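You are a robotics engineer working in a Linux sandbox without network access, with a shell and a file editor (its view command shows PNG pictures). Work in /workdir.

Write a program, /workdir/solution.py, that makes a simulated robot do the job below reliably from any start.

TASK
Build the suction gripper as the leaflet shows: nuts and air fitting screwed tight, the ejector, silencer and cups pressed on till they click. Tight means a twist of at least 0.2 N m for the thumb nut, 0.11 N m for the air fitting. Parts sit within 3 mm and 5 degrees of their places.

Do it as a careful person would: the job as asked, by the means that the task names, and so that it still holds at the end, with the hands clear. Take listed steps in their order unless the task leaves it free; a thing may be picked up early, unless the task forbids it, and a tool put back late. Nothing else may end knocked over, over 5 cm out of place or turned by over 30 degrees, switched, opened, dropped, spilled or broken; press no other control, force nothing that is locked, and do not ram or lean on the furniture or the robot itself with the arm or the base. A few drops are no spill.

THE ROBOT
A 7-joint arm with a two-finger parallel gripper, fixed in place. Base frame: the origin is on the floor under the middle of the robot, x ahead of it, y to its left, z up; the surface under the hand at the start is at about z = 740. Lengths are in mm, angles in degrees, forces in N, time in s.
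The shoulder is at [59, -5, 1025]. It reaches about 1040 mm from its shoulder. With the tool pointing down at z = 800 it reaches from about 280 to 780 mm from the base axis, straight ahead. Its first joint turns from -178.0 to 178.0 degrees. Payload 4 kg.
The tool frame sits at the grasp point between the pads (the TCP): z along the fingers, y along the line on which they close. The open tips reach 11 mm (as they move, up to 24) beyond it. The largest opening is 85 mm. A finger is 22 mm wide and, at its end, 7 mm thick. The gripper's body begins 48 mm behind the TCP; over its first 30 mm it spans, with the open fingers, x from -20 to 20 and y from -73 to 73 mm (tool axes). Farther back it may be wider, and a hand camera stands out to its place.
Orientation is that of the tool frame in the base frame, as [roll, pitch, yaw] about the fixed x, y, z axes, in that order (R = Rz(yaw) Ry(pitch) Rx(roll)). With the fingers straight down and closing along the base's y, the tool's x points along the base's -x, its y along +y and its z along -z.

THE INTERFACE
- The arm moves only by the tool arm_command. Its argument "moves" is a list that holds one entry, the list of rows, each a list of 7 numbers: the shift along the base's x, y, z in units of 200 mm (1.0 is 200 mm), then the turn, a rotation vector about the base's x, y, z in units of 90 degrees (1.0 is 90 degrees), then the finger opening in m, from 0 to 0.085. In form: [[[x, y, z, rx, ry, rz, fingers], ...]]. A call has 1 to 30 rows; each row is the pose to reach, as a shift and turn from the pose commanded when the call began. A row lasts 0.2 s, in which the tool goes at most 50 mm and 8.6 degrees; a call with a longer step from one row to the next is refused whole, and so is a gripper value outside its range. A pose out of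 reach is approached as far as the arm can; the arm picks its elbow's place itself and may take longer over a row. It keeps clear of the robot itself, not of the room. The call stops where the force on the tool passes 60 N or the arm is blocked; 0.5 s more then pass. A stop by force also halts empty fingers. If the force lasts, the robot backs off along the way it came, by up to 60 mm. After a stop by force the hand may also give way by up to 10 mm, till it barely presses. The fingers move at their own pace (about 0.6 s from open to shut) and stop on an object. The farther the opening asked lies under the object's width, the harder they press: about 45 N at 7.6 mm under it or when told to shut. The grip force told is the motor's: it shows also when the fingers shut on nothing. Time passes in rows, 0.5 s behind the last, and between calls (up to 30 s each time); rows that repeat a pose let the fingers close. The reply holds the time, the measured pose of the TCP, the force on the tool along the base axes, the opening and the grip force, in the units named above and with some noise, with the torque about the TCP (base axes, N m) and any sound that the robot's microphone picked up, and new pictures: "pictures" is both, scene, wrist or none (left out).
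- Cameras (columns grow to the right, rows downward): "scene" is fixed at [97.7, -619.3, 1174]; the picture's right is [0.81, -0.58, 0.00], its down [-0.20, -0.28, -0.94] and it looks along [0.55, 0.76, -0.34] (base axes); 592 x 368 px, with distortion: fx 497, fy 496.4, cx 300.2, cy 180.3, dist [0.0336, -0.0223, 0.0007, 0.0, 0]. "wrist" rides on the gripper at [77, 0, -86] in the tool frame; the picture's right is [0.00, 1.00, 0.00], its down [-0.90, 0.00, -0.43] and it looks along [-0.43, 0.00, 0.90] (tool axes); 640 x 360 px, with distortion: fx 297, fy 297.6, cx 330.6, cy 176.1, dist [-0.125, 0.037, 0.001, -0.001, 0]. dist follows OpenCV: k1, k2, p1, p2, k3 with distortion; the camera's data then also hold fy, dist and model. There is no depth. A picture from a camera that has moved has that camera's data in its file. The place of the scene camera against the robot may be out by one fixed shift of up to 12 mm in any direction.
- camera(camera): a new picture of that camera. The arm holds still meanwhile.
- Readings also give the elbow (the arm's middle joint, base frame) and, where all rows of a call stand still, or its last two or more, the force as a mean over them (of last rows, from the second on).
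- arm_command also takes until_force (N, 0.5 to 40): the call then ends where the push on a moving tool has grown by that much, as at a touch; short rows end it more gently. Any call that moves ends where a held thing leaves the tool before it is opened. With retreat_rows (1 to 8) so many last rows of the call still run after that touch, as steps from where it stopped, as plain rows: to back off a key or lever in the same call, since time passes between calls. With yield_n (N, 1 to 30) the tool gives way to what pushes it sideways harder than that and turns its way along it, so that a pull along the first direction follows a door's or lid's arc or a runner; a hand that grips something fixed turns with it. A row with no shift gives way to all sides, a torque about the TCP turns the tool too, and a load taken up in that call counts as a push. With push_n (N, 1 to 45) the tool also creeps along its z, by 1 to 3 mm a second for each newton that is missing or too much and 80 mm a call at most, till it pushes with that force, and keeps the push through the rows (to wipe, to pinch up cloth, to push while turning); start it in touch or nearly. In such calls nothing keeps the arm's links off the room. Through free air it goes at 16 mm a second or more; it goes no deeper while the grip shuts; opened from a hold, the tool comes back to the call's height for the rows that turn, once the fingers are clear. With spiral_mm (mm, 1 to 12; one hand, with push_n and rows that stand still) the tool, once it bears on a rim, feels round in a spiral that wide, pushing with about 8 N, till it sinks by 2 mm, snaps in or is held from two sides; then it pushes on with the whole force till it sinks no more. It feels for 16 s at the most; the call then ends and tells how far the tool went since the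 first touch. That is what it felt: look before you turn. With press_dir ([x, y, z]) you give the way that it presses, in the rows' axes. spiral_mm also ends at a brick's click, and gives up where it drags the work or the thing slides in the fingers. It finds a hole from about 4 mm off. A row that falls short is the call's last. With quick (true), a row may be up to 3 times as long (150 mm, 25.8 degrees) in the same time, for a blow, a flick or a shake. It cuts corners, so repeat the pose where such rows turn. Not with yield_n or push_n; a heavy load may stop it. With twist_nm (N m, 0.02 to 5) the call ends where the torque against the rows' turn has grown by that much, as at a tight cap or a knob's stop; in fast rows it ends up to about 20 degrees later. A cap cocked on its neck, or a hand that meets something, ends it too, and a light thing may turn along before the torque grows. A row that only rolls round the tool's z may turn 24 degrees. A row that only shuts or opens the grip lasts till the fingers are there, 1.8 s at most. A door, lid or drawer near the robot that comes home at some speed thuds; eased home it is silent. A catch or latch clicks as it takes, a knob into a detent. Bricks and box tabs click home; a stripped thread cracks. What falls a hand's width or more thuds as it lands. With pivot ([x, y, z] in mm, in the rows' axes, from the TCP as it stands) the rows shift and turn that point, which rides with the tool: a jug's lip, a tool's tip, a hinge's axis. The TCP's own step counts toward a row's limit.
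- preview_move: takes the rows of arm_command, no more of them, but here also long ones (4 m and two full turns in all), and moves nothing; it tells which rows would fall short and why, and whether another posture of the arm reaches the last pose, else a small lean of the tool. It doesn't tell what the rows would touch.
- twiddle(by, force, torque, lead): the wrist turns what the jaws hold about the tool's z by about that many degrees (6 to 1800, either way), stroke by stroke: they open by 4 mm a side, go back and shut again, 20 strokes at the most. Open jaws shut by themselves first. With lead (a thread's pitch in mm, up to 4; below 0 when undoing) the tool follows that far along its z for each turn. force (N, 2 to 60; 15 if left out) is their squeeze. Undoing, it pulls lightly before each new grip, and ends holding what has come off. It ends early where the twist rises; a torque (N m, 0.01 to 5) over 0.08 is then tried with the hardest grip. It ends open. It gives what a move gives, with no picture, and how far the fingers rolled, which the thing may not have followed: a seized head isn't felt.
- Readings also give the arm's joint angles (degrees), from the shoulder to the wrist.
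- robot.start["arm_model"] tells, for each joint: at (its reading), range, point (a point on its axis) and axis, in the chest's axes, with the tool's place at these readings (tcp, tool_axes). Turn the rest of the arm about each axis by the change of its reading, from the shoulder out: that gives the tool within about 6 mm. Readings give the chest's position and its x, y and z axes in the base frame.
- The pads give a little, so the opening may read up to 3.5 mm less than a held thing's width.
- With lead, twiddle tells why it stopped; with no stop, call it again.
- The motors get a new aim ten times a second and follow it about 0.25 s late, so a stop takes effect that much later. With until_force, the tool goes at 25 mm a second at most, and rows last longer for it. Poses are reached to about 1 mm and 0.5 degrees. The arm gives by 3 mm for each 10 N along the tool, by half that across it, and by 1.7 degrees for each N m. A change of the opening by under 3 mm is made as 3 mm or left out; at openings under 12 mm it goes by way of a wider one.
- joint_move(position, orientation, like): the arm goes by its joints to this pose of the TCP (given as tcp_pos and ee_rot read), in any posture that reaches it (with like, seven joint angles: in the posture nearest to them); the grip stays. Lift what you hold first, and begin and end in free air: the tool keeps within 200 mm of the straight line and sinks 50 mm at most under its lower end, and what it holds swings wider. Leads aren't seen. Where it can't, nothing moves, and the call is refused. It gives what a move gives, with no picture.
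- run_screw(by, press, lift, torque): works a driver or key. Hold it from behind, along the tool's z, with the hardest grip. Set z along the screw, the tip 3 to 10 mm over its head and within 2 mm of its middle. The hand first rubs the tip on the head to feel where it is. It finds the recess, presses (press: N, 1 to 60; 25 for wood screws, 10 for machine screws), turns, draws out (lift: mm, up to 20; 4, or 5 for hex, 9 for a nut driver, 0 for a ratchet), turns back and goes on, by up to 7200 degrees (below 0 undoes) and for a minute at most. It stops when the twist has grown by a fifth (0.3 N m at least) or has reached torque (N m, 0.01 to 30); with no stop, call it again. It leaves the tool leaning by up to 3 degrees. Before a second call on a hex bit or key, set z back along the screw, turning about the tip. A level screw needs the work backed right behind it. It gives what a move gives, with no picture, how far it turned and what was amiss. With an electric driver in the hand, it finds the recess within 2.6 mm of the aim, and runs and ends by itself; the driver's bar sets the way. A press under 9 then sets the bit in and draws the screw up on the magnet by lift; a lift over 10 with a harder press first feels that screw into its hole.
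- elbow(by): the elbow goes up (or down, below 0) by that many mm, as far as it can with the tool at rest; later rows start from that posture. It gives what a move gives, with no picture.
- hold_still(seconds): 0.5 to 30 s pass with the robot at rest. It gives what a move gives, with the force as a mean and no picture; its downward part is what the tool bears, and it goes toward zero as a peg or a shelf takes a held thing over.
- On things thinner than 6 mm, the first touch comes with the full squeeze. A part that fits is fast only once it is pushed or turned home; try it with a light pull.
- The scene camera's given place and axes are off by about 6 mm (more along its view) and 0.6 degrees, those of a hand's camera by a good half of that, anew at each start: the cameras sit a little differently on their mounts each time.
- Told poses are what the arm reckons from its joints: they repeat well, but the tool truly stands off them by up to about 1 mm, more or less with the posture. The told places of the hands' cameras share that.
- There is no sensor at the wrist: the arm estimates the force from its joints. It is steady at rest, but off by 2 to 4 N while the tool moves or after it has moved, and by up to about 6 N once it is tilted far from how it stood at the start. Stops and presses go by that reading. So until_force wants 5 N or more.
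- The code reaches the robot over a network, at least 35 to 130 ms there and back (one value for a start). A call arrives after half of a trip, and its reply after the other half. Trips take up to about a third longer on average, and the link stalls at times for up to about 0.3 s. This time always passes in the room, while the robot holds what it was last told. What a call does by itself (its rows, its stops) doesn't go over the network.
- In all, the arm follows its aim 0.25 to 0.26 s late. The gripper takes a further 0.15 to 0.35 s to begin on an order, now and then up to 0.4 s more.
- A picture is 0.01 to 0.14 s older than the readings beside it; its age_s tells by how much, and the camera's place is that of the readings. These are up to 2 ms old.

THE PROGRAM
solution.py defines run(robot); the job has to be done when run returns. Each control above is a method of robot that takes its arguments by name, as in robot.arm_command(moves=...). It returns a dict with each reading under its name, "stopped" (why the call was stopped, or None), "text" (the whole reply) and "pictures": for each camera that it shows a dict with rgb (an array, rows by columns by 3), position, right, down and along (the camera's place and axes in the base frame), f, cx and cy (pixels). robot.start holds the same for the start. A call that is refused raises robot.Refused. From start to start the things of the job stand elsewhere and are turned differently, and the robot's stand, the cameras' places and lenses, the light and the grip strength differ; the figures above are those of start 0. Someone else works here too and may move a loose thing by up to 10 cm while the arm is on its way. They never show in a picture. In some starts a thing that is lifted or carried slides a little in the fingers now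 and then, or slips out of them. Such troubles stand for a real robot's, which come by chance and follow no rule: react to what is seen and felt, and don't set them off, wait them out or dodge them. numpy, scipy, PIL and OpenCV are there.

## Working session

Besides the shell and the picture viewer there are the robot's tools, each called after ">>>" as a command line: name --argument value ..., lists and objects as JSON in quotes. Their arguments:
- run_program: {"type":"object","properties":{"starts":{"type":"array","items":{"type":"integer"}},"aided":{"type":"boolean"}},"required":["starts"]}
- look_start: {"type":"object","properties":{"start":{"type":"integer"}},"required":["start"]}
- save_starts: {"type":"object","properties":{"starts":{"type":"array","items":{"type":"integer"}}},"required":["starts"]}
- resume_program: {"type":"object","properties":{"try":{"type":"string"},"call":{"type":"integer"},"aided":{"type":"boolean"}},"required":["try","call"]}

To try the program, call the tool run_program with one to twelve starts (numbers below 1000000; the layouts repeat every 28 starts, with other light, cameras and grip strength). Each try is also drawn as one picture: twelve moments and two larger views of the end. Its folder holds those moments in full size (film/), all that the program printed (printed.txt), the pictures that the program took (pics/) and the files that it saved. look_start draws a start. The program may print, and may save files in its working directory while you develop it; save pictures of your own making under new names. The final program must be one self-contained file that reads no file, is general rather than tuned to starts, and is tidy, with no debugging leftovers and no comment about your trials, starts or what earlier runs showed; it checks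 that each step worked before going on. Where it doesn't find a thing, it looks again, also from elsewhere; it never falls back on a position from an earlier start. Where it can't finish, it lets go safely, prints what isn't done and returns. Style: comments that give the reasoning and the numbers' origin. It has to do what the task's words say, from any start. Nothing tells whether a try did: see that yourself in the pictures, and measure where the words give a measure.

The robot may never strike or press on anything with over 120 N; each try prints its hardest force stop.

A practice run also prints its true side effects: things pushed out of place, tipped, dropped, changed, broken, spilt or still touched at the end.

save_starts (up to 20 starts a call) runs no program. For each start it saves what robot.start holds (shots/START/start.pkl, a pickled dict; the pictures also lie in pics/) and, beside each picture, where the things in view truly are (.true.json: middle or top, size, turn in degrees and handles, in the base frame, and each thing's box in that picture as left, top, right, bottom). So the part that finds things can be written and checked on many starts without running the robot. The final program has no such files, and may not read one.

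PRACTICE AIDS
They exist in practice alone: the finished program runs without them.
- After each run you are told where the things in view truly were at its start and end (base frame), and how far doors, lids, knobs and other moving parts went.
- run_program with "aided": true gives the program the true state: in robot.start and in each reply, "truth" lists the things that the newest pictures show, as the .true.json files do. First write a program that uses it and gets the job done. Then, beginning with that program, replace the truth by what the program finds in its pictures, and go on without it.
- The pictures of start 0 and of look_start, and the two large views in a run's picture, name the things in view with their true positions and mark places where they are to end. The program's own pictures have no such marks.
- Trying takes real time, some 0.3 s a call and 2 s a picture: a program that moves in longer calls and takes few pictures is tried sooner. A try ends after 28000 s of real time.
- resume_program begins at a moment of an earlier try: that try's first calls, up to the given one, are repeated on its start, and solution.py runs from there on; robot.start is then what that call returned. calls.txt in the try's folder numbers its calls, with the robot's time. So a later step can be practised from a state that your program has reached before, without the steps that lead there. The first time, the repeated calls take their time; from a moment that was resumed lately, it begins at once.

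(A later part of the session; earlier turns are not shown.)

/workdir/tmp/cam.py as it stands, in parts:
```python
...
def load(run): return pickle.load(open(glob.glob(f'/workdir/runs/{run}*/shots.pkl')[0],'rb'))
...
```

```bash
cd /workdir
mkdir -p src; cat > src/10_geometry.py <<'E'
import cv2
import numpy as np
from scipy import ndimage
from scipy.optimize import least_squares
from scipy.spatial.transform import Rotation

UP = np.array([0.0, 0.0, 1.0])


# ---------------------------------------------------------------- geometry

def unit(v):
    v = np.asarray(v, float)
    return v / np.maximum(np.linalg.norm(v, axis=-1, keepdims=True), 1e-12)


def norm(v):
    return np.linalg.norm(v, axis=-1)


def wrap(degrees):
    return (degrees + 180.0) % 360.0 - 180.0


def angle(a, b):
    return np.degrees(np.arccos(np.clip(np.sum(unit(a) * unit(b), -1), -1, 1)))


def turn(rotvec):
    """Rotation matrix of a rotation vector in degrees."""
    return Rotation.from_rotvec(rotvec, degrees=True).as_matrix()


def turn_vector(matrix):
    return Rotation.from_matrix(matrix).as_rotvec(degrees=True)


def yawed(degrees):
    return turn([0.0, 0.0, degrees])


def heading(degrees):
    a = np.radians(degrees)
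    return np.stack([np.cos(a), np.sin(a), 0 * a], -1)


def bearing(v):
    return np.degrees(np.arctan2(v[..., 1], v[..., 0]))


def shortest_turn(a, b):
    """Rotation vector that takes direction a to direction b."""
    return unit(np.cross(a, b)) * angle(a, b)[..., None]


def basis(axis):
    """Two unit vectors across an axis."""
    helper = np.where(np.abs(axis[..., 2:3]) < 0.7, UP, [1.0, 0.0, 0.0])
    first = unit(np.cross(helper, axis))
    return first, np.cross(axis, first)


def hand_down(yaw, lean=0.0):
    """Fingers down with the camera towards `yaw`; a lean swings the fingers that way."""
    return yawed(yaw) @ turn([0.0, -lean, 0.0]) @ np.diag([1.0, -1.0, -1.0])


def lean_and_yaw(rot):
    """Splits a tool orientation into a lean (rotation vector) of an upright hand and its yaw."""
    lean = shortest_turn(-UP, rot[:, 2])
    return lean, bearing(turn(-lean) @ rot[:, 0])


class Frame:
    """A rigid pose: origin and axes in the base frame."""

    def __init__(self, origin, axes):
        self.origin, self.axes = np.array(origin, float), np.array(axes, float)

    def to_base(self, points):
        return np.asarray(points, float) @ self.axes.T + self.origin

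    def to_local(self, points):
        return (np.asarray(points, float) - self.origin) @ self.axes

    def nudged(self, step):
        """Shifted by step[:3] (mm) and turned by step[3:] (degrees), in base axes."""
        return Frame(self.origin + step[:3], turn(step[3:]) @ self.axes)

    @property
    def yaw(self):
        return bearing(self.axes[:, 0])
E
cat > src/20_hand.py <<'E'


# ---------------------------------------------------------------- the hand and the arm

def tip_reach(opening):
    """How far the finger tips stand beyond the TCP: 11 mm open, 24 mm shut. Each pad swings
    on a 57.5 mm link whose pivot is 5.7 mm off the middle."""
    return np.sqrt(57.5 ** 2 - (opening / 2 - 5.7) ** 2) - 33.2


def hand_boxes(opening):
    """The hand as boxes (x0, x1, y0, y1, z0, z1) in the tool frame, measured in side views."""
    h, t = opening / 2, tip_reach(opening)
    knuckle = max(h + 33, 66)
    finger = [(-11, 11, h, h + 7.5, t - 38, t),                      # pad
              (-10, 10, h + 7, h + 13, t - 38, t - 12),              # its backing
              (-14, 14, h + 2, h + 21, t - 46, t - 37),              # finger joint
              (-15, 15, h + 2, h + 31, t - 58, t - 43),
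              (-20, 20, h + 2, (h + 33 + knuckle) / 2, t - 76, t - 56),
              (-20, 20, 10, knuckle + 2, -100, t - 74)]              # links
    mirrored = [(x0, x1, -y1, -y0, z0, z1) for x0, x1, y0, y1, z0, z1 in finger]
    return np.array(finger + mirrored + [
        (-20, 20, -38, 38, -100, -48),                               # palm
        (-39, 39, -39, 39, -300, -94),                               # motor and wrist
        (-60, -36, -20, 20, -125, -76),                              # box opposite the camera
        (38, 102, -24, 24, -128, -88), (78, 100, -24, 24, -90, -80),  # camera and its bracket
        (36, 82, -45, 45, -178, -136)], float)                       # the arm's vision module


def box_corners(box):
    return np.array([(x, y, z) for x in box[:2] for y in box[2:4] for z in box[4:]])


class Arm:
    """The robot's calls, in absolute poses."""

    def __init__(self, robot):
        self.robot = robot
        self.read(robot.start)
        self.opening = min(85.0, self.width)
        model = robot.start["arm_model"]
        joints = np.array(model["point"]) + robot.start["chest position"]
        self.shoulder = np.array([joints[0, 0], joints[0, 1], joints[1, 2]])
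        self.upper_arm = norm(joints[3] - joints[1])
        self.forearm = norm(joints[5] - joints[3])
        self.hand = norm(self.pos - joints[5])

    def read(self, reply):
        self.reply = reply
        self.pos = np.array(reply["tcp_pos"], float)
        self.rot = Rotation.from_euler("xyz", reply["ee_rot"], degrees=True).as_matrix()
        self.width = reply["grip_width"]
        self.force = np.array(reply.get("mean force", reply["wrist_force"]), float)
        self.stopped = reply["stopped"]

    def call(self, control, **arguments):
        self.read(getattr(self.robot, control)(**arguments))
        return self.reply

    def posture(self, pos, rot):
        """With the elbow up: the arm's stretch (1 is straight), the wrist's bend and the last
        joint's angle. Takes arrays of poses."""
        reach = pos - self.hand * rot[..., 2] - self.shoulder
        stretch = norm(reach) / (self.upper_arm + self.forearm)
        along = unit(reach)
        span = np.minimum(stretch, 0.999)[..., None] * (self.upper_arm + self.forearm)
        run = (self.upper_arm ** 2 - self.forearm ** 2 + span ** 2) / (2 * span)
        rise = np.sqrt(np.maximum(self.upper_arm ** 2 - run ** 2, 0))
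        forearm = unit((span - run) * along - rise * unit(UP - along[..., 2:] * along))
        hinge = np.cross(forearm, rot[..., 2])
        side = np.where(np.sum(hinge * np.cross(UP, along), -1) < 0, -1.0, 1.0)
        hinge = hinge * side[..., None]
        roll = np.arctan2(np.sum(hinge * rot[..., 0], -1), -np.sum(hinge * rot[..., 1], -1))
        return stretch, side * angle(forearm, rot[..., 2]), np.degrees(roll)

    def reaches(self, pos, rot):
        """Whether poses lie well inside the ranges of the elbow and the two last joints."""
        stretch, bend, roll = self.posture(pos, rot)
        return (stretch < 0.988) & (stretch > 0.38) & (bend > 12) & (bend < 112) & (np.abs(roll) < 158)

    def follow(self, poses, rest=1, picture=False, **options):
        """Runs through the poses, one row each, and rests for some rows on the last one.
        Returns False where the robot stopped on the way."""
        poses = list(poses) + [poses[-1]] * rest
        pos, rot = self.pos, self.rot
        while poses:
            rows = []
            while poses and len(rows) < 30 and norm(turn_vector(poses[0][1] @ rot.T)) < 165:
                last = poses.pop(0)
                rows.append([*(last[0] - pos) / 200, *turn_vector(last[1] @ rot.T) / 90,
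                             self.opening / 1000])
            self.call("arm_command", moves=[np.array(rows).tolist()],
                      pictures="wrist" if picture and not poses else "none", **options)
            if self.stopped:
                return False
            pos, rot = last
        return True

    def line(self, pos, rot=None, step=45.0, **options):
        """A straight move in rows of at most `step` mm and 8 degrees."""
        shift = np.asarray(pos, float) - self.pos
        twist = np.zeros(3) if rot is None else turn_vector(rot @ self.rot.T)
        count = max(1, int(np.ceil(max(norm(shift) / step, norm(twist) / 8))))
        return self.follow([(self.pos + shift * k / count, turn(twist * k / count) @ self.rot)
                            for k in range(1, count + 1)], **options)

    def route(self, start, end, height):
        """Poses up to `height`, across and down again. The hand turns on the level stretch, the
        way round that keeps the last joint inside its range."""
        (pos0, rot0), (pos1, rot1) = start, end
        (lean0, yaw0), (lean1, yaw1) = lean_and_yaw(rot0), lean_and_yaw(rot1)
        roll0 = self.reply["joint angles"][6]
        roll0 += wrap(self.posture(pos0, rot0)[2] - roll0)
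        wanted = self.posture(pos1, rot1)[2] - roll0
        wanted += bearing(pos1 - self.shoulder) - bearing(pos0 - self.shoulder)
        sweep = wanted + wrap(yaw1 - yaw0 - wanted)
        top0 = np.array([*pos0[:2], max(height, pos0[2])])
        top1 = np.array([*pos1[:2], max(height, pos1[2])])
        poses = []
        for a, b, begin, finish in ((pos0, top0, 0, 0), (top0, top1, 0, 1), (top1, pos1, 1, 1)):
            turning = (finish - begin) * np.hypot(abs(sweep) + 0.3 * norm(lean1 - lean0), norm(lean1 - lean0))
            count = int(np.ceil(max(norm(b - a) / 46, turning / 8.2) - 1e-3))
            for k in range(1, count + 1):
                f = begin + (finish - begin) * k / count
                poses.append((a + (b - a) * k / count,
                              turn(lean0 + (lean1 - lean0) * f) @ hand_down(yaw0 + sweep * f)))
        return poses or [end]
E
cat > src/30_view.py <<'E'


# ---------------------------------------------------------------- pictures

class View:
    """A picture with its camera. The hand camera's pose is the tool's pose times `mount`,
    a Frame in tool axes that all such views share and that the calibration corrects."""

    def __init__(self, picture, tool=None, mount=None, opening=85.0):
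        self.rgb = np.ascontiguousarray(picture["rgb"])
        self.focal = np.array([picture["f"], picture.get("fy", picture["f"])], float)
        self.middle = np.array([picture["cx"], picture["cy"]], float)
        self.dist = np.array(picture.get("dist", np.zeros(5)), float)
        axes = np.column_stack([picture["right"], picture["down"], picture["along"]])
        self.told = Frame(picture["position"], Rotation.from_matrix(axes).as_matrix())
        self.tool, self.mount, self.opening = tool, mount, opening
        self.free = np.ones(self.rgb.shape[:2], np.uint8)
        if tool is not None:
            self.mask_fingers()

    @property
    def camera(self):
        if self.tool is None:
            return self.told
        return Frame(self.tool.to_base(self.mount.origin), self.tool.axes @ self.mount.axes)

    def pixels(self, local):
        depth = np.maximum(local[..., 2], 1.0)
        x, y = local[..., 0] / depth, local[..., 1] / depth
        k1, k2, p1, p2, k3 = self.dist
        r2 = np.minimum(x * x + y * y, 3.0)     # the polynomial is only good inside the picture
        gain = 1 + r2 * (k1 + r2 * (k2 + r2 * k3))
        return np.stack([x * gain + 2 * p1 * x * y + p2 * (r2 + 2 * x * x),
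                         y * gain + 2 * p2 * x * y + p1 * (r2 + 2 * y * y)], -1) * self.focal + self.middle

    def project(self, points):
        return self.pixels(self.camera.to_local(points))

    def rays(self, pixels):
        matrix = np.array([[self.focal[0], 0, self.middle[0]], [0, self.focal[1], self.middle[1]], [0, 0, 1]])
        flat = cv2.undistortPointsIter(np.asarray(pixels, float).reshape(-1, 1, 2), matrix, self.dist,
                                       None, None, (cv2.TERM_CRITERIA_COUNT, 20, 0))[:, 0]
        return unit(np.column_stack([flat, np.ones(len(flat))])) @ self.camera.axes.T

    def on_level(self, pixels, height):
        rays, origin = self.rays(pixels), self.camera.origin
        return origin + rays * ((height - origin[2]) / np.minimum(rays[:, 2], -1e-3))[:, None]

    def mask_fingers(self):
        for box in hand_boxes(self.opening)[:12]:
            outline = self.pixels(self.mount.to_local(box_corners(box)))
            cv2.fillConvexPoly(self.free, cv2.convexHull(np.round(outline).astype(np.int32)), 0)
        self.free = cv2.erode(self.free, np.ones((7, 7), np.uint8))

    def sees(self, pixels):
        """Whether pixels lie in the picture and off the fingers."""
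        return sample(self.free, pixels, cv2.INTER_NEAREST) > 0


def sample(image, pixels, mode=cv2.INTER_LINEAR):
    """An image's values at pixels of any shape; 0 outside."""
    flat = np.asarray(pixels, np.float32).reshape(-1, 2)
    padded = np.concatenate([flat, np.zeros((-len(flat) % 1024 + 1024, 2), np.float32)])
    values = cv2.remap(image, padded.reshape(-1, 1024, 2), None, mode)
    return values.reshape(len(padded), -1)[:len(flat)].reshape(pixels.shape[:-1] + image.shape[2:])


def level_grid(centre, half, cell, height):
    """Points of a level grid; the first index runs along x, the second along y."""
    x, y = (np.arange(-h, h + cell / 2, cell) + c for c, h in zip(centre, half))
    return np.stack([*np.meshgrid(x, y, indexing="ij"), np.full((len(x), len(y)), height)], -1)


def greenness(rgb):
    """Log of green over the other two colours: about 0.3 on the bench, 0 on anything grey."""
    r, g, b = np.moveaxis(np.log(rgb.astype(np.float32) + 8), -1, 0)
    return g - (r + b) / 2
E
cat > exp/e4.py <<'E'

import time,pickle
NOM={0:(654,30),1:(654,30),18:(654,30),2:(604,-20),3:(604,-20),4:(654,180),5:(654,80),6:(604,80),10:(604,80),13:(604,80),7:(654,-20),11:(654,-20),8:(604,180),14:(604,180),9:(604,130),12:(554,130),19:(554,130),15:(704,130),16:(704,30),17:(554,180)}
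def find_board(views):
    grid=level_grid((580,80),(420,620),4,750); G=np.zeros(grid.shape[:2],np.float32); N=G.copy()
    for v in views:
        px=v.project(grid); ok=v.sees(px)
        G+=ok*np.clip((sample(greenness(cv2.blur(v.rgb,(3,3))),px)-0.15)/0.08,-1,1); N+=ok
    G=(G/np.maximum(N,1)).astype('f4'); best=None
    k=level_grid((0,0),(260,380),4,0)
    for yaw in range(-20,21,2):
        l=np.abs(k@yawed(yaw)); d=np.maximum(l[...,0]-165,l[...,1]-310)
        T=(((d>0)&(d<24))*1.-((d<=0)&(d>-24))).astype('f4'); s=cv2.filter2D(G,-1,T,borderType=cv2.BORDER_CONSTANT)/np.abs(T).sum()
        i=np.unravel_index(s.argmax(),s.shape)
        if best is None or s[i]>best[0]: best=(s[i],grid[i],yaw)
    print(best); return Frame(best[1],yawed(best[2]))
def run(robot):
    t0=time.time()
    arm=Arm(robot); w=robot.start['pictures']['wrist']; tool=Frame(arm.pos,arm.rot); told=View(w).told
    mount=Frame(tool.to_local(told.origin),tool.axes.T@told.axes)
    views=[View(robot.start['pictures']['scene']),View(w,tool,mount)]; log=[('start',robot.start)]
    def look(p,R,tag,h=0,rest=1):
        t=time.time(); ok=arm.follow(arm.route((arm.pos,arm.rot),(p,R),h),picture=True,rest=rest)
        print(tag,ok,arm.reply['time_s'],round(time.time()-t,1),(arm.pos-p).round(1),arm.reply['joint angles'],np.round(arm.posture(p,R),2))
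        log.append((tag,arm.reply)); v=View(arm.reply['pictures']['wrist'],Frame(arm.pos,arm.rot),mount); views.append(v)
    R=hand_down(0,25); look(np.array([480,80,1160.])-R@mount.origin,R,'over',1000)
    B=find_board(views)
    for i,a in enumerate((-140,0,130)):
        for b in (-270,-90,90,270)[::1 if i%2==0 else -1]:
            cam=B.to_base([a,b,260])
            for lean in range(25 if i<2 else 35,60,3):
                R=hand_down(0,lean); p=cam-R@mount.origin
                if arm.reaches(p,R) or arm.posture(p,R)[0]<0.9: break
                R=hand_down(bearing(cam-arm.shoulder),lean); p=cam-R@mount.origin
                if arm.reaches(p,R): break
            look(p,R,'survey')
    M=[t for t in robot.start['truth'] if 'manif' in t['name']][0]['centre']
    for yaw in (90,0,-90):
        look(np.array([M[0],M[1],875.]),hand_down(yaw),'cal',890,rest=3)
    arm.opening=0; arm.line([M[0]-22,M[1],822],rest=4); arm.line([M[0]-22,M[1],800],until_force=6,rest=0); log.append(('touch',arm.reply)); print(arm.pos)
    arm.line(arm.pos+[0,0,60])
    pickle.dump(log,open('log.pkl','wb')); print('total',time.time()-t0)
E
cat src/10_geometry.py src/20_hand.py src/30_view.py exp/e4.py > solution.py; python3 -c "import solution"
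```

```text
(no output)
```

>>> run_program --starts '[9,15,6,12]' --aided true

```text
start 9: the program ran to its end; ended at 47 s after 20 calls; force stops 0; side effects: none; picture: runs/008_start9/film.png
truly, at the start (base frame, mm): gripper manifold middle [604.0, 130.0, 778.0], turned -90.0 degrees; bronze filter middle [652.0, 450.0, 747.0], turned -82.0 degrees; cup stem middle [716.0, 197.0, 779.0], turned -121.0 degrees; bronze filter middle [698.0, 426.0, 757.0], turned -21.0 degrees; cup stem middle [517.0, 494.0, 749.0], turned 36.0 degrees; bronze filter middle [645.0, 343.0, 757.0], turned 176.0 degrees; cup stem middle [599.0, 465.0, 766.0], turned 3.0 degrees; bronze filter middle [434.0, 392.0, 757.0], turned 72.0 degrees; cup stem middle [710.0, 299.0, 779.0], turned -66.0 degrees; clamp plate middle [399.0, 106.0, 767.0], turned -88.0 degrees; thumb nut middle [512.0, 122.0, 757.0], turned -75.0 degrees; thumb nut middle [516.0, 367.0, 757.0], turned -105.0 degrees; air fitting middle [413.0, -80.0, 761.0], turned -152.0 degrees; ejector cartridge middle [691.0, -144.0, 761.0], turned -34.0 degrees; silencer middle [470.0, -131.0, 762.0], turned -29.0 degrees; suction cup middle [641.0, -136.0, 765.0], turned 26.0 degrees
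truly, at the end (base frame, mm): gripper manifold middle [604.0, 130.0, 778.0], turned -90.0 degrees; bronze filter middle [652.0, 450.0, 747.0], turned -82.0 degrees; cup stem middle [716.0, 197.0, 779.0], turned -121.0 degrees; bronze filter middle [698.0, 426.0, 757.0], turned -21.0 degrees; cup stem middle [517.0, 494.0, 749.0], turned 36.0 degrees; bronze filter middle [645.0, 343.0, 757.0], turned 176.0 degrees; cup stem middle [599.0, 465.0, 766.0], turned 3.0 degrees; bronze filter middle [434.0, 392.0, 757.0], turned 72.0 degrees; cup stem middle [710.0, 299.0, 779.0], turned -66.0 degrees; clamp plate middle [399.0, 106.0, 767.0], turned -88.0 degrees; thumb nut middle [512.0, 122.0, 757.0], turned -75.0 degrees; thumb nut middle [516.0, 367.0, 757.0], turned -105.0 degrees; air fitting middle [413.0, -80.0, 761.0], turned -152.0 degrees; ejector cartridge middle [691.0, -144.0, 761.0], turned -34.0 degrees; silencer middle [470.0, -131.0, 762.0], turned -29.0 degrees; suction cup middle [641.0, -136.0, 765.0], turned 26.0 degrees
over True 6.1 3.4 [-0.3 -0.3 -0.3] [18.2, -3.4, 1.5, 114.9, 10.0, 44.9, -22.1] [  0.55  45.03 -22.75]
(np.float32(0.28074816), array([552., 128., 750.]), 0)
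survey True 9.4 2.1 [ 0.3 -0.4 -0. ] [-14.1, 8.4, 26.3, 138.4, -55.1, 23.5, 88.6] [ 0.38 20.   81.36]
survey True 12.8 2.6 [0.2 0.7 0.9] [25.7, 2.7, 15.3, 144.5, 25.0, 9.3, -34.8] [  0.34   9.26 -39.89]
survey True 15.1 2.0 [-0.5  0.  -0.2] [64.3, 14.0, 18.6, 130.3, 36.4, 23.2, -78.8] [  0.44  26.61 -88.5 ]
survey True 16.6 1.3 [-0.3  0.3  0.1] [72.7, 29.4, 11.5, 103.3, 27.1, 39.1, -83.1] [  0.63  41.98 -89.72]
survey True 18.4 1.5 [ 1.  -0.8 -0.1] [54.8, 37.4, 7.6, 87.6, 22.2, 40.5, -64.6] [  0.73  42.57 -69.64]
survey True 20.0 1.9 [-0.8  0.  -0. ] [39.5, 24.6, 8.3, 111.8, 24.3, 24.4, -52.9] [  0.58  26.06 -60.23]
survey True 21.6 1.7 [0.2 0.4 0.4] [2.3, 18.6, -4.9, 122.1, 16.5, 15.4, -22.0] [  0.5   14.44 -16.32]
survey True 23.2 1.3 [ 0.1 -0.4 -0.8] [-45.4, 24.3, -28.4, 117.2, 7.7, 17.7, 14.9] [ 0.53 20.3  49.25]
survey True 24.8 1.5 [0.6 1.4 0.2] [-32.2, 36.0, -21.0, 101.1, 9.3, 11.2, 10.1] [ 0.64 14.9  58.98]
survey True 26.5 1.5 [-0.6 -0.9  0.6] [7.2, 31.6, 3.8, 106.4, 4.5, 7.0, -9.1] [  0.61   7.72 -25.05]
survey True 28.2 1.5 [-0.2 -0.2 -0.5] [42.3, 38.1, 24.6, 96.9, 0.3, 15.5, -27.3] [  0.68  21.24 -65.7 ]
survey True 30.0 1.6 [ 0.5  0.4 -0.5] [57.2, 50.4, 29.6, 72.2, 1.0, 34.4, -43.3] [  0.81  39.28 -68.04]
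cal True 34.0 2.6 [ 0.1 -0.4  0.5] [6.3, 43.3, -13.0, 75.8, 10.1, 62.1, 69.3] [ 0.79 61.29 76.57]
cal True 37.8 2.4 [ 0.   0.1 -0.3] [18.8, 42.5, 10.1, 76.5, -7.7, 61.7, -7.4] [  0.79  61.29 -13.43]
cal True 41.8 3.1 [-0.4  0.4 -0.2] [30.4, 44.7, 31.7, 77.3, -23.9, 64.6, -86.3] [   0.79   61.29 -103.43]
[581.8 129.7 811.5]
total 38.13042426109314

start 15: the program ran to its end; ended at 45 s after 20 calls; force stops 0; side effects: none; picture: runs/008_start15/film.png
truly, at the start (base frame, mm): gripper manifold middle [719.0, 99.0, 778.0], turned 171.0 degrees; bronze filter middle [727.0, 234.0, 757.0], turned 176.0 degrees; cup stem middle [498.0, 303.0, 779.0], turned 70.0 degrees; bronze filter middle [795.0, 209.0, 757.0], turned -54.0 degrees; cup stem middle [538.0, 252.0, 779.0], turned 52.0 degrees; bronze filter middle [689.0, 223.0, 757.0], turned 116.0 degrees; cup stem middle [795.0, 419.0, 779.0], turned 31.0 degrees; bronze filter middle [451.0, 365.0, 748.0], turned 63.0 degrees; cup stem middle [506.0, 434.0, 779.0], turned 152.0 degrees; clamp plate middle [543.0, 130.0, 770.0], turned -90.0 degrees; thumb nut middle [710.0, 392.0, 757.0], turned 38.0 degrees; thumb nut middle [569.0, 413.0, 757.0], turned -124.0 degrees; air fitting middle [611.0, -17.0, 761.0], turned -59.0 degrees; ejector cartridge middle [472.0, -11.0, 754.0], turned -138.0 degrees; silencer middle [637.0, -91.0, 762.0], turned 176.0 degrees; suction cup middle [879.0, -163.0, 755.0], turned -176.0 degrees
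truly, at the end (base frame, mm): gripper manifold middle [719.0, 99.0, 778.0], turned 171.0 degrees; bronze filter middle [727.0, 234.0, 757.0], turned 176.0 degrees; cup stem middle [498.0, 303.0, 779.0], turned 70.0 degrees; bronze filter middle [795.0, 209.0, 757.0], turned -54.0 degrees; cup stem middle [538.0, 252.0, 779.0], turned 52.0 degrees; bronze filter middle [689.0, 223.0, 757.0], turned 116.0 degrees; cup stem middle [795.0, 419.0, 779.0], turned 31.0 degrees; bronze filter middle [451.0, 365.0, 748.0], turned 63.0 degrees; cup stem middle [506.0, 434.0, 779.0], turned 152.0 degrees; clamp plate middle [543.0, 130.0, 770.0], turned -90.0 degrees; thumb nut middle [710.0, 392.0, 757.0], turned 38.0 degrees; thumb nut middle [569.0, 413.0, 757.0], turned -124.0 degrees; air fitting middle [611.0, -17.0, 761.0], turned -59.0 degrees; ejector cartridge middle [472.0, -11.0, 754.0], turned -138.0 degrees; silencer middle [637.0, -91.0, 762.0], turned 176.0 degrees; suction cup middle [879.0, -163.0, 755.0], turned -176.0 degrees
over True 6.2 4.3 [-0.1 -0.4 -0.2] [3.1, -3.0, -12.9, 114.3, 8.4, 44.8, -21.0] [  0.55  45.11 -23.2 ]
(np.float32(0.30481967), array([656., 132., 750.]), 0)
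survey True 8.4 1.7 [ 0.1  0.5 -0.3] [-39.3, 18.7, -17.7, 123.3, -14.4, 16.3, 36.9] [ 0.49 18.76 55.55]
survey True 10.2 1.5 [ 0.2 -0.1  0.7] [18.4, 14.5, 12.4, 128.9, 0.0, 11.9, -7.3] [  0.45  12.61 -23.35]
survey True 11.8 1.8 [ 0.1  0.3 -0.4] [60.3, 23.7, 30.4, 117.1, 6.3, 21.2, -39.8] [  0.54  25.86 -67.68]
survey True 13.6 1.6 [-0.3 -0.4 -0.1] [71.7, 37.4, 29.0, 91.7, 2.5, 38.1, -51.9] [  0.71  42.42 -74.73]
survey True 15.2 1.6 [ 0.5 -0.4  0.2] [53.8, 47.7, 22.9, 68.8, -1.4, 46.5, -39.8] [  0.83  48.39 -55.63]
survey True 16.8 1.4 [-0.3  0.3  0.4] [40.4, 35.0, 20.6, 94.1, -2.2, 29.7, -24.1] [  0.69  31.71 -43.61]
survey True 18.6 1.6 [-0.6  0.1 -0.7] [11.5, 28.8, 8.5, 104.3, -5.4, 22.1, -0.6] [  0.63  22.61 -10.82]
survey True 20.4 1.6 [ 0.8 -0.4 -0.1] [-21.2, 31.3, -5.2, 99.3, -9.6, 26.1, 25.0] [ 0.65 26.19 31.25]
survey True 22.0 1.7 [-0.2  0.9 -0.3] [-18.3, 44.5, -6.7, 80.3, -10.9, 21.5, 24.0] [ 0.77 22.97 31.72]
survey True 23.8 1.5 [-0.1 -0.3  0.3] [10.0, 42.4, 9.5, 84.0, -9.8, 19.3, 3.2] [  0.75  18.97 -11.35]
survey True 25.6 1.7 [-0.3  0.5  0.5] [34.5, 48.5, 23.4, 73.9, -8.9, 27.4, -17.0] [  0.81  29.13 -42.69]
survey True 27.9 1.6 [ 0.3 -0.9  0. ] [47.0, 62.1, 31.8, 45.6, -9.6, 47.0, -33.6] [  0.93  48.96 -50.26]
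cal True 32.7 3.1 [ 0.4  0.1 -0.7] [8.3, 58.5, 0.0, 42.6, -0.3, 79.0, 81.8] [ 0.93 78.73 81.46]
cal True 36.5 2.9 [-0.3  0.6  0.6] [13.3, 58.5, 15.1, 43.0, -13.0, 79.8, -2.9] [ 0.93 78.73 -8.54]
cal True 40.3 2.6 [-0.2  0.1 -0.5] [18.5, 59.9, 31.8, 43.8, -27.5, 81.6, -86.8] [  0.93  78.73 -98.54]
[697.6  98.6 811.4]
total 37.36910629272461

start 6: the program ran to its end; ended at 45 s after 20 calls; force stops 0; side effects: none; picture: runs/008_start6/film.png
truly, at the start (base frame, mm): gripper manifold middle [604.0, 80.0, 778.0], turned -90.0 degrees; bronze filter middle [490.0, 269.0, 757.0], turned 14.0 degrees; cup stem middle [793.0, 373.0, 749.0], turned 84.0 degrees; bronze filter middle [718.0, 14.0, 757.0], turned -31.0 degrees; cup stem middle [704.0, 86.0, 779.0], turned 88.0 degrees; bronze filter middle [693.0, 167.0, 757.0], turned -127.0 degrees; cup stem middle [783.0, 286.0, 753.0], turned -90.0 degrees; bronze filter middle [424.0, 399.0, 747.0], turned -6.0 degrees; cup stem middle [409.0, 265.0, 779.0], turned 149.0 degrees; clamp plate middle [443.0, 80.0, 770.0], turned -90.0 degrees; thumb nut middle [383.0, 320.0, 749.0], turned 52.0 degrees; thumb nut middle [517.0, 387.0, 757.0], turned -44.0 degrees; air fitting middle [674.0, -202.0, 761.0], turned -33.0 degrees; ejector cartridge middle [415.0, -167.0, 761.0], turned 59.0 degrees; silencer middle [615.0, -92.0, 761.0], turned 81.0 degrees; suction cup middle [497.0, -65.0, 765.0], turned -91.0 degrees
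truly, at the end (base frame, mm): gripper manifold middle [604.0, 80.0, 778.0], turned -90.0 degrees; bronze filter middle [490.0, 269.0, 757.0], turned 14.0 degrees; cup stem middle [793.0, 373.0, 749.0], turned 84.0 degrees; bronze filter middle [718.0, 14.0, 757.0], turned -31.0 degrees; cup stem middle [704.0, 86.0, 779.0], turned 88.0 degrees; bronze filter middle [693.0, 167.0, 757.0], turned -127.0 degrees; cup stem middle [783.0, 286.0, 753.0], turned -90.0 degrees; bronze filter middle [424.0, 399.0, 747.0], turned -6.0 degrees; cup stem middle [409.0, 265.0, 779.0], turned 149.0 degrees; clamp plate middle [443.0, 80.0, 770.0], turned -90.0 degrees; thumb nut middle [383.0, 320.0, 749.0], turned 52.0 degrees; thumb nut middle [517.0, 387.0, 757.0], turned -44.0 degrees; air fitting middle [674.0, -203.0, 761.0], turned -65.0 degrees; ejector cartridge middle [417.0, -167.0, 761.0], turned 14.0 degrees; silencer middle [616.0, -92.0, 762.0], turned 31.0 degrees; suction cup middle [497.0, -65.0, 765.0], turned -91.0 degrees
over True 6.2 3.6 [ 0.3 -0.3  0.2] [-0.1, -3.2, -16.0, 114.6, 8.3, 44.7, -20.8] [  0.55  45.03 -23.21]
(np.float32(0.18976277), array([556.,  72., 750.]), 0)
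survey True 9.2 2.1 [-0.2  0.3 -0.6] [-47.9, 12.8, -1.7, 131.8, -46.0, 24.7, 87.0] [ 0.43 24.86 87.04]
survey True 11.5 2.1 [0.1 0.5 0.1] [-7.3, 3.1, -1.6, 144.4, -17.3, 8.0, 22.5] [ 0.33  7.93 21.72]
survey True 14.3 2.2 [ 0.1 -0.1  0.4] [68.3, 10.4, 32.4, 136.5, 33.4, 17.3, -67.8] [  0.4   21.59 -83.62]
survey True 16.0 1.7 [-0.1 -0.2  0.2] [77.5, 25.3, 22.7, 112.5, 22.0, 32.2, -75.4] [  0.57  37.02 -90.24]
survey True 17.6 1.6 [ 0.8 -0.3 -0.3] [56.0, 33.6, 15.6, 96.0, 15.4, 34.2, -55.8] [  0.68  37.16 -68.06]
survey True 19.2 1.5 [-1.4  0.6  0.3] [36.0, 22.1, 13.0, 116.6, 16.1, 19.7, -39.1] [  0.54  21.7  -52.34]
survey True 20.8 1.5 [ 0.  -0.2  0.2] [-10.2, 18.9, -8.5, 122.3, 6.4, 14.2, -3.1] [ 0.5  14.12  8.15]
survey True 22.4 1.6 [ 0.5 -1.  -0.6] [-51.3, 27.0, -27.4, 112.1, 0.9, 21.3, 28.1] [ 0.56 24.55 57.72]
survey True 24.0 1.6 [ 0.6  1.2 -0.1] [-39.6, 38.8, -23.5, 96.6, 1.4, 14.6, 23.8] [ 0.67 19.62 64.1 ]
survey True 25.6 1.6 [-1.1 -0.1  0.6] [-4.3, 31.9, -2.4, 106.1, -2.3, 7.0, 4.8] [ 0.61  7.26 12.83]
survey True 27.2 1.4 [-0.   0.2 -0.7] [35.3, 35.9, 22.6, 100.8, -6.5, 12.1, -14.6] [  0.65  16.48 -60.82]
survey True 28.9 1.5 [ 0.5 -0.4  0.3] [56.9, 47.3, 34.5, 81.3, -8.3, 28.0, -32.0] [  0.77  33.33 -68.17]
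cal True 32.9 2.5 [-0.1 -0.3  0.1] [4.1, 41.6, -7.7, 78.5, 6.2, 60.3, 77.0] [ 0.78 60.1  81.63]
cal True 36.7 2.5 [-0.1  0.2  0.3] [16.8, 41.5, 15.3, 79.2, -11.5, 60.8, 0.3] [ 0.78 60.1  -8.37]
cal True 40.5 2.4 [ 0.4  0.1 -0.1] [28.1, 44.7, 36.4, 79.6, -27.3, 64.6, -78.0] [  0.78  60.1  -98.37]
[581.5  80.  812. ]
total 36.13902044296265

start 12: the program ran to its end; ended at 46 s after 20 calls; force stops 0; side effects: none; picture: runs/008_start12/film.png
truly, at the start (base frame, mm): gripper manifold middle [554.0, 130.0, 778.0], turned -90.0 degrees; bronze filter middle [660.0, 388.0, 757.0], turned 175.0 degrees; cup stem middle [530.0, 4.0, 779.0], turned 148.0 degrees; bronze filter middle [563.0, 453.0, 748.0], turned -180.0 degrees; cup stem middle [346.0, 409.0, 779.0], turned -10.0 degrees; bronze filter middle [420.0, 452.0, 747.0], turned -48.0 degrees; cup stem middle [497.0, 494.0, 749.0], turned 22.0 degrees; bronze filter middle [328.0, 307.0, 748.0], turned -90.0 degrees; cup stem middle [472.0, 335.0, 779.0], turned -6.0 degrees; clamp plate middle [393.0, 130.0, 770.0], turned -90.0 degrees; thumb nut middle [569.0, 363.0, 757.0], turned 104.0 degrees; thumb nut middle [662.0, 307.0, 757.0], turned 159.0 degrees; air fitting middle [466.0, 125.0, 761.0], turned 51.0 degrees; ejector cartridge middle [663.0, 133.0, 761.0], turned 138.0 degrees; silencer middle [310.0, -9.0, 752.0], turned -150.0 degrees; suction cup middle [384.0, -62.0, 765.0], turned -52.0 degrees
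truly, at the end (base frame, mm): gripper manifold middle [554.0, 130.0, 778.0], turned -90.0 degrees; bronze filter middle [660.0, 388.0, 757.0], turned 175.0 degrees; cup stem middle [530.0, 4.0, 779.0], turned 148.0 degrees; bronze filter middle [563.0, 453.0, 748.0], turned -180.0 degrees; cup stem middle [346.0, 409.0, 779.0], turned -10.0 degrees; bronze filter middle [420.0, 452.0, 747.0], turned -48.0 degrees; cup stem middle [497.0, 494.0, 749.0], turned 22.0 degrees; bronze filter middle [328.0, 307.0, 748.0], turned -90.0 degrees; cup stem middle [472.0, 335.0, 779.0], turned -6.0 degrees; clamp plate middle [393.0, 130.0, 770.0], turned -90.0 degrees; thumb nut middle [569.0, 363.0, 757.0], turned 104.0 degrees; thumb nut middle [662.0, 307.0, 757.0], turned 159.0 degrees; air fitting middle [468.0, 125.0, 761.0], turned -9.0 degrees; ejector cartridge middle [664.0, 135.0, 761.0], turned 45.0 degrees; silencer middle [310.0, -9.0, 752.0], turned -150.0 degrees; suction cup middle [384.0, -62.0, 765.0], turned -52.0 degrees
over True 6.1 4.2 [-0.  -0.7  0.5] [31.5, -3.9, 13.5, 115.3, 11.7, 45.1, -24.5] [  0.55  44.93 -23.34]
(np.float32(0.42509213), array([508., 128., 750.]), 0)
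survey True 8.9 2.1 [-0.4  0.4 -0.6] [61.7, -16.1, 97.7, 145.1, 2.2, 12.6, 37.3] [ 0.35 22.22 91.48]
survey True 10.4 1.6 [   0.5 -176.1    0.5] [61.3, -17.9, 94.6, 144.9, 13.4, 13.6, 24.4] [  0.29  10.19 -51.63]
survey True 12.2 1.5 [   1.  -352.5    0.6] [61.6, -20.5, 91.5, 145.1, 28.4, 14.6, 7.6] [  0.41  28.77 -97.64]
survey True 13.6 1.6 [   1.6 -529.7    1.4] [61.9, -23.0, 88.6, 145.2, 39.1, 16.6, -4.7] [  0.61  43.08 -96.  ]
survey True 19.0 3.5 [-131.4 -509.     2.6] [113.5, -90.4, 32.2, 145.0, 65.5, 117.5, -79.4] [  0.7   41.74 -76.19]
survey True 19.8 1.1 [-126.9 -319.     3. ] [116.0, -89.6, 32.9, 145.2, 65.7, 117.4, -82.1] [  0.53  25.25 -69.5 ]
survey True 21.6 1.6 [0.4 0.8 0.4] [136.4, -74.7, 67.4, 131.2, 88.4, 96.5, -89.2] [  0.44  11.73 -22.97]
survey True 23.3 1.3 [-0.3 -0.8  0.1] [107.9, -85.8, 60.0, 126.3, 89.1, 96.9, -54.5] [ 0.48 18.72 58.97]
survey True 24.8 1.4 [-0.   0.5 -0. ] [118.1, -90.5, 66.9, 111.5, 108.0, 88.3, -46.1] [ 0.58 13.09 76.64]
survey True 26.5 1.6 [-0.1  0.6 -0.3] [140.5, -85.7, 71.4, 116.3, 112.2, 95.6, -72.7] [  0.55   4.28 -54.33]
survey True 28.3 1.6 [ 0.1 -0.1  0.6] [165.6, -80.0, 79.8, 105.6, 113.0, 97.4, -88.4] [  0.63  20.06 -78.6 ]
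survey True 29.7 1.5 [   0.2 -104.7   -0.4] [175.4, -72.3, 91.1, 97.2, 107.7, 88.6, -93.5] [  0.77  37.75 -75.92]
cal True 33.7 2.9 [ 0.1 -0.4  0.3] [155.6, -74.5, 83.5, 89.2, 74.4, 96.5, 23.3] [ 0.73 55.63 75.27]
cal True 37.4 2.4 [ 0.1 -0.1  0.2] [155.1, -66.4, 94.4, 89.1, 66.2, 86.5, -62.5] [  0.73  55.63 -14.73]
cal True 41.2 2.7 [0. 0. 0.] [157.4, -55.7, 110.2, 89.2, 54.0, 74.1, -144.8] [   0.73   55.63 -104.73]
[531.9 130.4 812.5]
total 35.89993453025818
```

```bash
cd /workdir; ls -d runs/*; cat runs/*_start15/printed.txt; tail -qn1 runs/0{08,09,10,11}*/printed.txt; stat -c '%y %n' runs/*/printed.txt
```

```text
runs/002_start1
runs/003_start0
runs/005_start14
runs/006_start14
runs/007_start11
runs/008_start12
runs/008_start15
runs/008_start6
runs/008_start9
over True 6.2 4.3 [-0.1 -0.4 -0.2] [3.1, -3.0, -12.9, 114.3, 8.4, 44.8, -21.0] [  0.55  45.11 -23.2 ]
(np.float32(0.30481967), array([656., 132., 750.]), 0)
survey True 8.4 1.7 [ 0.1  0.5 -0.3] [-39.3, 18.7, -17.7, 123.3, -14.4, 16.3, 36.9] [ 0.49 18.76 55.55]
survey True 10.2 1.5 [ 0.2 -0.1  0.7] [18.4, 14.5, 12.4, 128.9, 0.0, 11.9, -7.3] [  0.45  12.61 -23.35]
survey True 11.8 1.8 [ 0.1  0.3 -0.4] [60.3, 23.7, 30.4, 117.1, 6.3, 21.2, -39.8] [  0.54  25.86 -67.68]
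survey True 13.6 1.6 [-0.3 -0.4 -0.1] [71.7, 37.4, 29.0, 91.7, 2.5, 38.1, -51.9] [  0.71  42.42 -74.73]
survey True 15.2 1.6 [ 0.5 -0.4  0.2] [53.8, 47.7, 22.9, 68.8, -1.4, 46.5, -39.8] [  0.83  48.39 -55.63]
survey True 16.8 1.4 [-0.3  0.3  0.4] [40.4, 35.0, 20.6, 94.1, -2.2, 29.7, -24.1] [  0.69  31.71 -43.61]
survey True 18.6 1.6 [-0.6  0.1 -0.7] [11.5, 28.8, 8.5, 104.3, -5.4, 22.1, -0.6] [  0.63  22.61 -10.82]
survey True 20.4 1.6 [ 0.8 -0.4 -0.1] [-21.2, 31.3, -5.2, 99.3, -9.6, 26.1, 25.0] [ 0.65 26.19 31.25]
survey True 22.0 1.7 [-0.2  0.9 -0.3] [-18.3, 44.5, -6.7, 80.3, -10.9, 21.5, 24.0] [ 0.77 22.97 31.72]
survey True 23.8 1.5 [-0.1 -0.3  0.3] [10.0, 42.4, 9.5, 84.0, -9.8, 19.3, 3.2] [  0.75  18.97 -11.35]
survey True 25.6 1.7 [-0.3  0.5  0.5] [34.5, 48.5, 23.4, 73.9, -8.9, 27.4, -17.0] [  0.81  29.13 -42.69]
survey True 27.9 1.6 [ 0.3 -0.9  0. ] [47.0, 62.1, 31.8, 45.6, -9.6, 47.0, -33.6] [  0.93  48.96 -50.26]
cal True 32.7 3.1 [ 0.4  0.1 -0.7] [8.3, 58.5, 0.0, 42.6, -0.3, 79.0, 81.8] [ 0.93 78.73 81.46]
cal True 36.5 2.9 [-0.3  0.6  0.6] [13.3, 58.5, 15.1, 43.0, -13.0, 79.8, -2.9] [ 0.93 78.73 -8.54]
cal True 40.3 2.6 [-0.2  0.1 -0.5] [18.5, 59.9, 31.8, 43.8, -27.5, 81.6, -86.8] [  0.93  78.73 -98.54]
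[697.6  98.6 811.4]
total 37.36910629272461
total 35.89993453025818
total 37.36910629272461
total 36.13902044296265
total 38.13042426109314
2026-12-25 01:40:28.920219883 +0000 runs/003_start0/printed.txt
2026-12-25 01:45:52.080233513 +0000 runs/005_start14/printed.txt
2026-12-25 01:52:37.896250630 +0000 runs/006_start14/printed.txt
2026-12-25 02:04:31.932280747 +0000 runs/007_start11/printed.txt
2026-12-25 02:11:05.916297365 +0000 runs/008_start12/printed.txt
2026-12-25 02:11:06.424297386 +0000 runs/008_start15/printed.txt
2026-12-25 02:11:06.012297369 +0000 runs/008_start6/printed.txt
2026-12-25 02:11:07.864297447 +0000 runs/008_start9/printed.txttail: cannot open 'runs/009*/printed.txt' for reading: No such file or directory
tail: cannot open 'runs/010*/printed.txt' for reading: No such file or directory
tail: cannot open 'runs/011*/printed.txt' for reading: No such file or directory
```

```bash
cd /workdir
cat > tmp/lib.py <<'E'
import sys,glob,pickle,os
src=''.join(open(f).read() for f in sorted(glob.glob('/workdir/src/*.py')))
open('/workdir/tmp/sol.py','w').write(src)
from sol import *
np.set_printoptions(suppress=True,precision=2,linewidth=200)
def load_log(path):
    log=pickle.load(open(glob.glob(f'/workdir/runs/{path}/log.pkl')[0],'rb'))
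    def tool(o): return Frame(o['tcp_pos'],Rotation.from_euler('xyz',o['ee_rot'],degrees=True).as_matrix())
    st=log[0][1]; t=tool(st); told=View(st['pictures']['wrist']).told
    mount=Frame(t.to_local(told.origin),t.axes.T@told.axes); V=[]; truth={}
    for tag,o in log:
        if 'wrist' in o.get('pictures',{}):
            v=View(o['pictures']['wrist'],tool(o),mount,o['grip_width']); v.tag=tag; V.append(v)
            for th in o.get('truth',[]) or []:
                k=[k for k in truth if k[0]==th['name'] and norm(np.array(k[1])-th['centre'])<8]
                if k: del truth[k[0]]
                truth[(th['name'],tuple(th['centre']))]=th
    return log,V,mount,list(truth.values())
def show(ims,cols,sc=1,out='/workdir/tmp/a.png'):
    ims=[cv2.resize(np.ascontiguousarray(i),None,fx=sc,fy=sc,interpolation=cv2.INTER_AREA if sc<1 else cv2.INTER_CUBIC) for i in ims]
    h=max(i.shape[0] for i in ims); w=max(i.shape[1] for i in ims)
    ims=[cv2.copyMakeBorder(i,0,h-i.shape[0],0,w-i.shape[1],0) for i in ims]
    while len(ims)%cols: ims.append(ims[0]*0)
    cv2.imwrite(out,np.vstack([np.hstack(ims[i:i+cols]) for i in range(0,len(ims),cols)])[:,:,::-1])
E
cd tmp; python3 - <<'E'
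from lib import *
ims=[]
for r,idx in (('008_start9',(3,4,5,7)),('008_start15',(2,10,13,15))):
    log,V,mount,truth=load_log(r)
    for i in idx:
        v=V[i]; im=v.rgb.copy(); e=cv2.morphologyEx(v.free,cv2.MORPH_GRADIENT,np.ones((2,2),'u1'))>0; im[e]=(255,0,255); ims.append(im)
show(ims,2)
E
```

```text
(no output)
```

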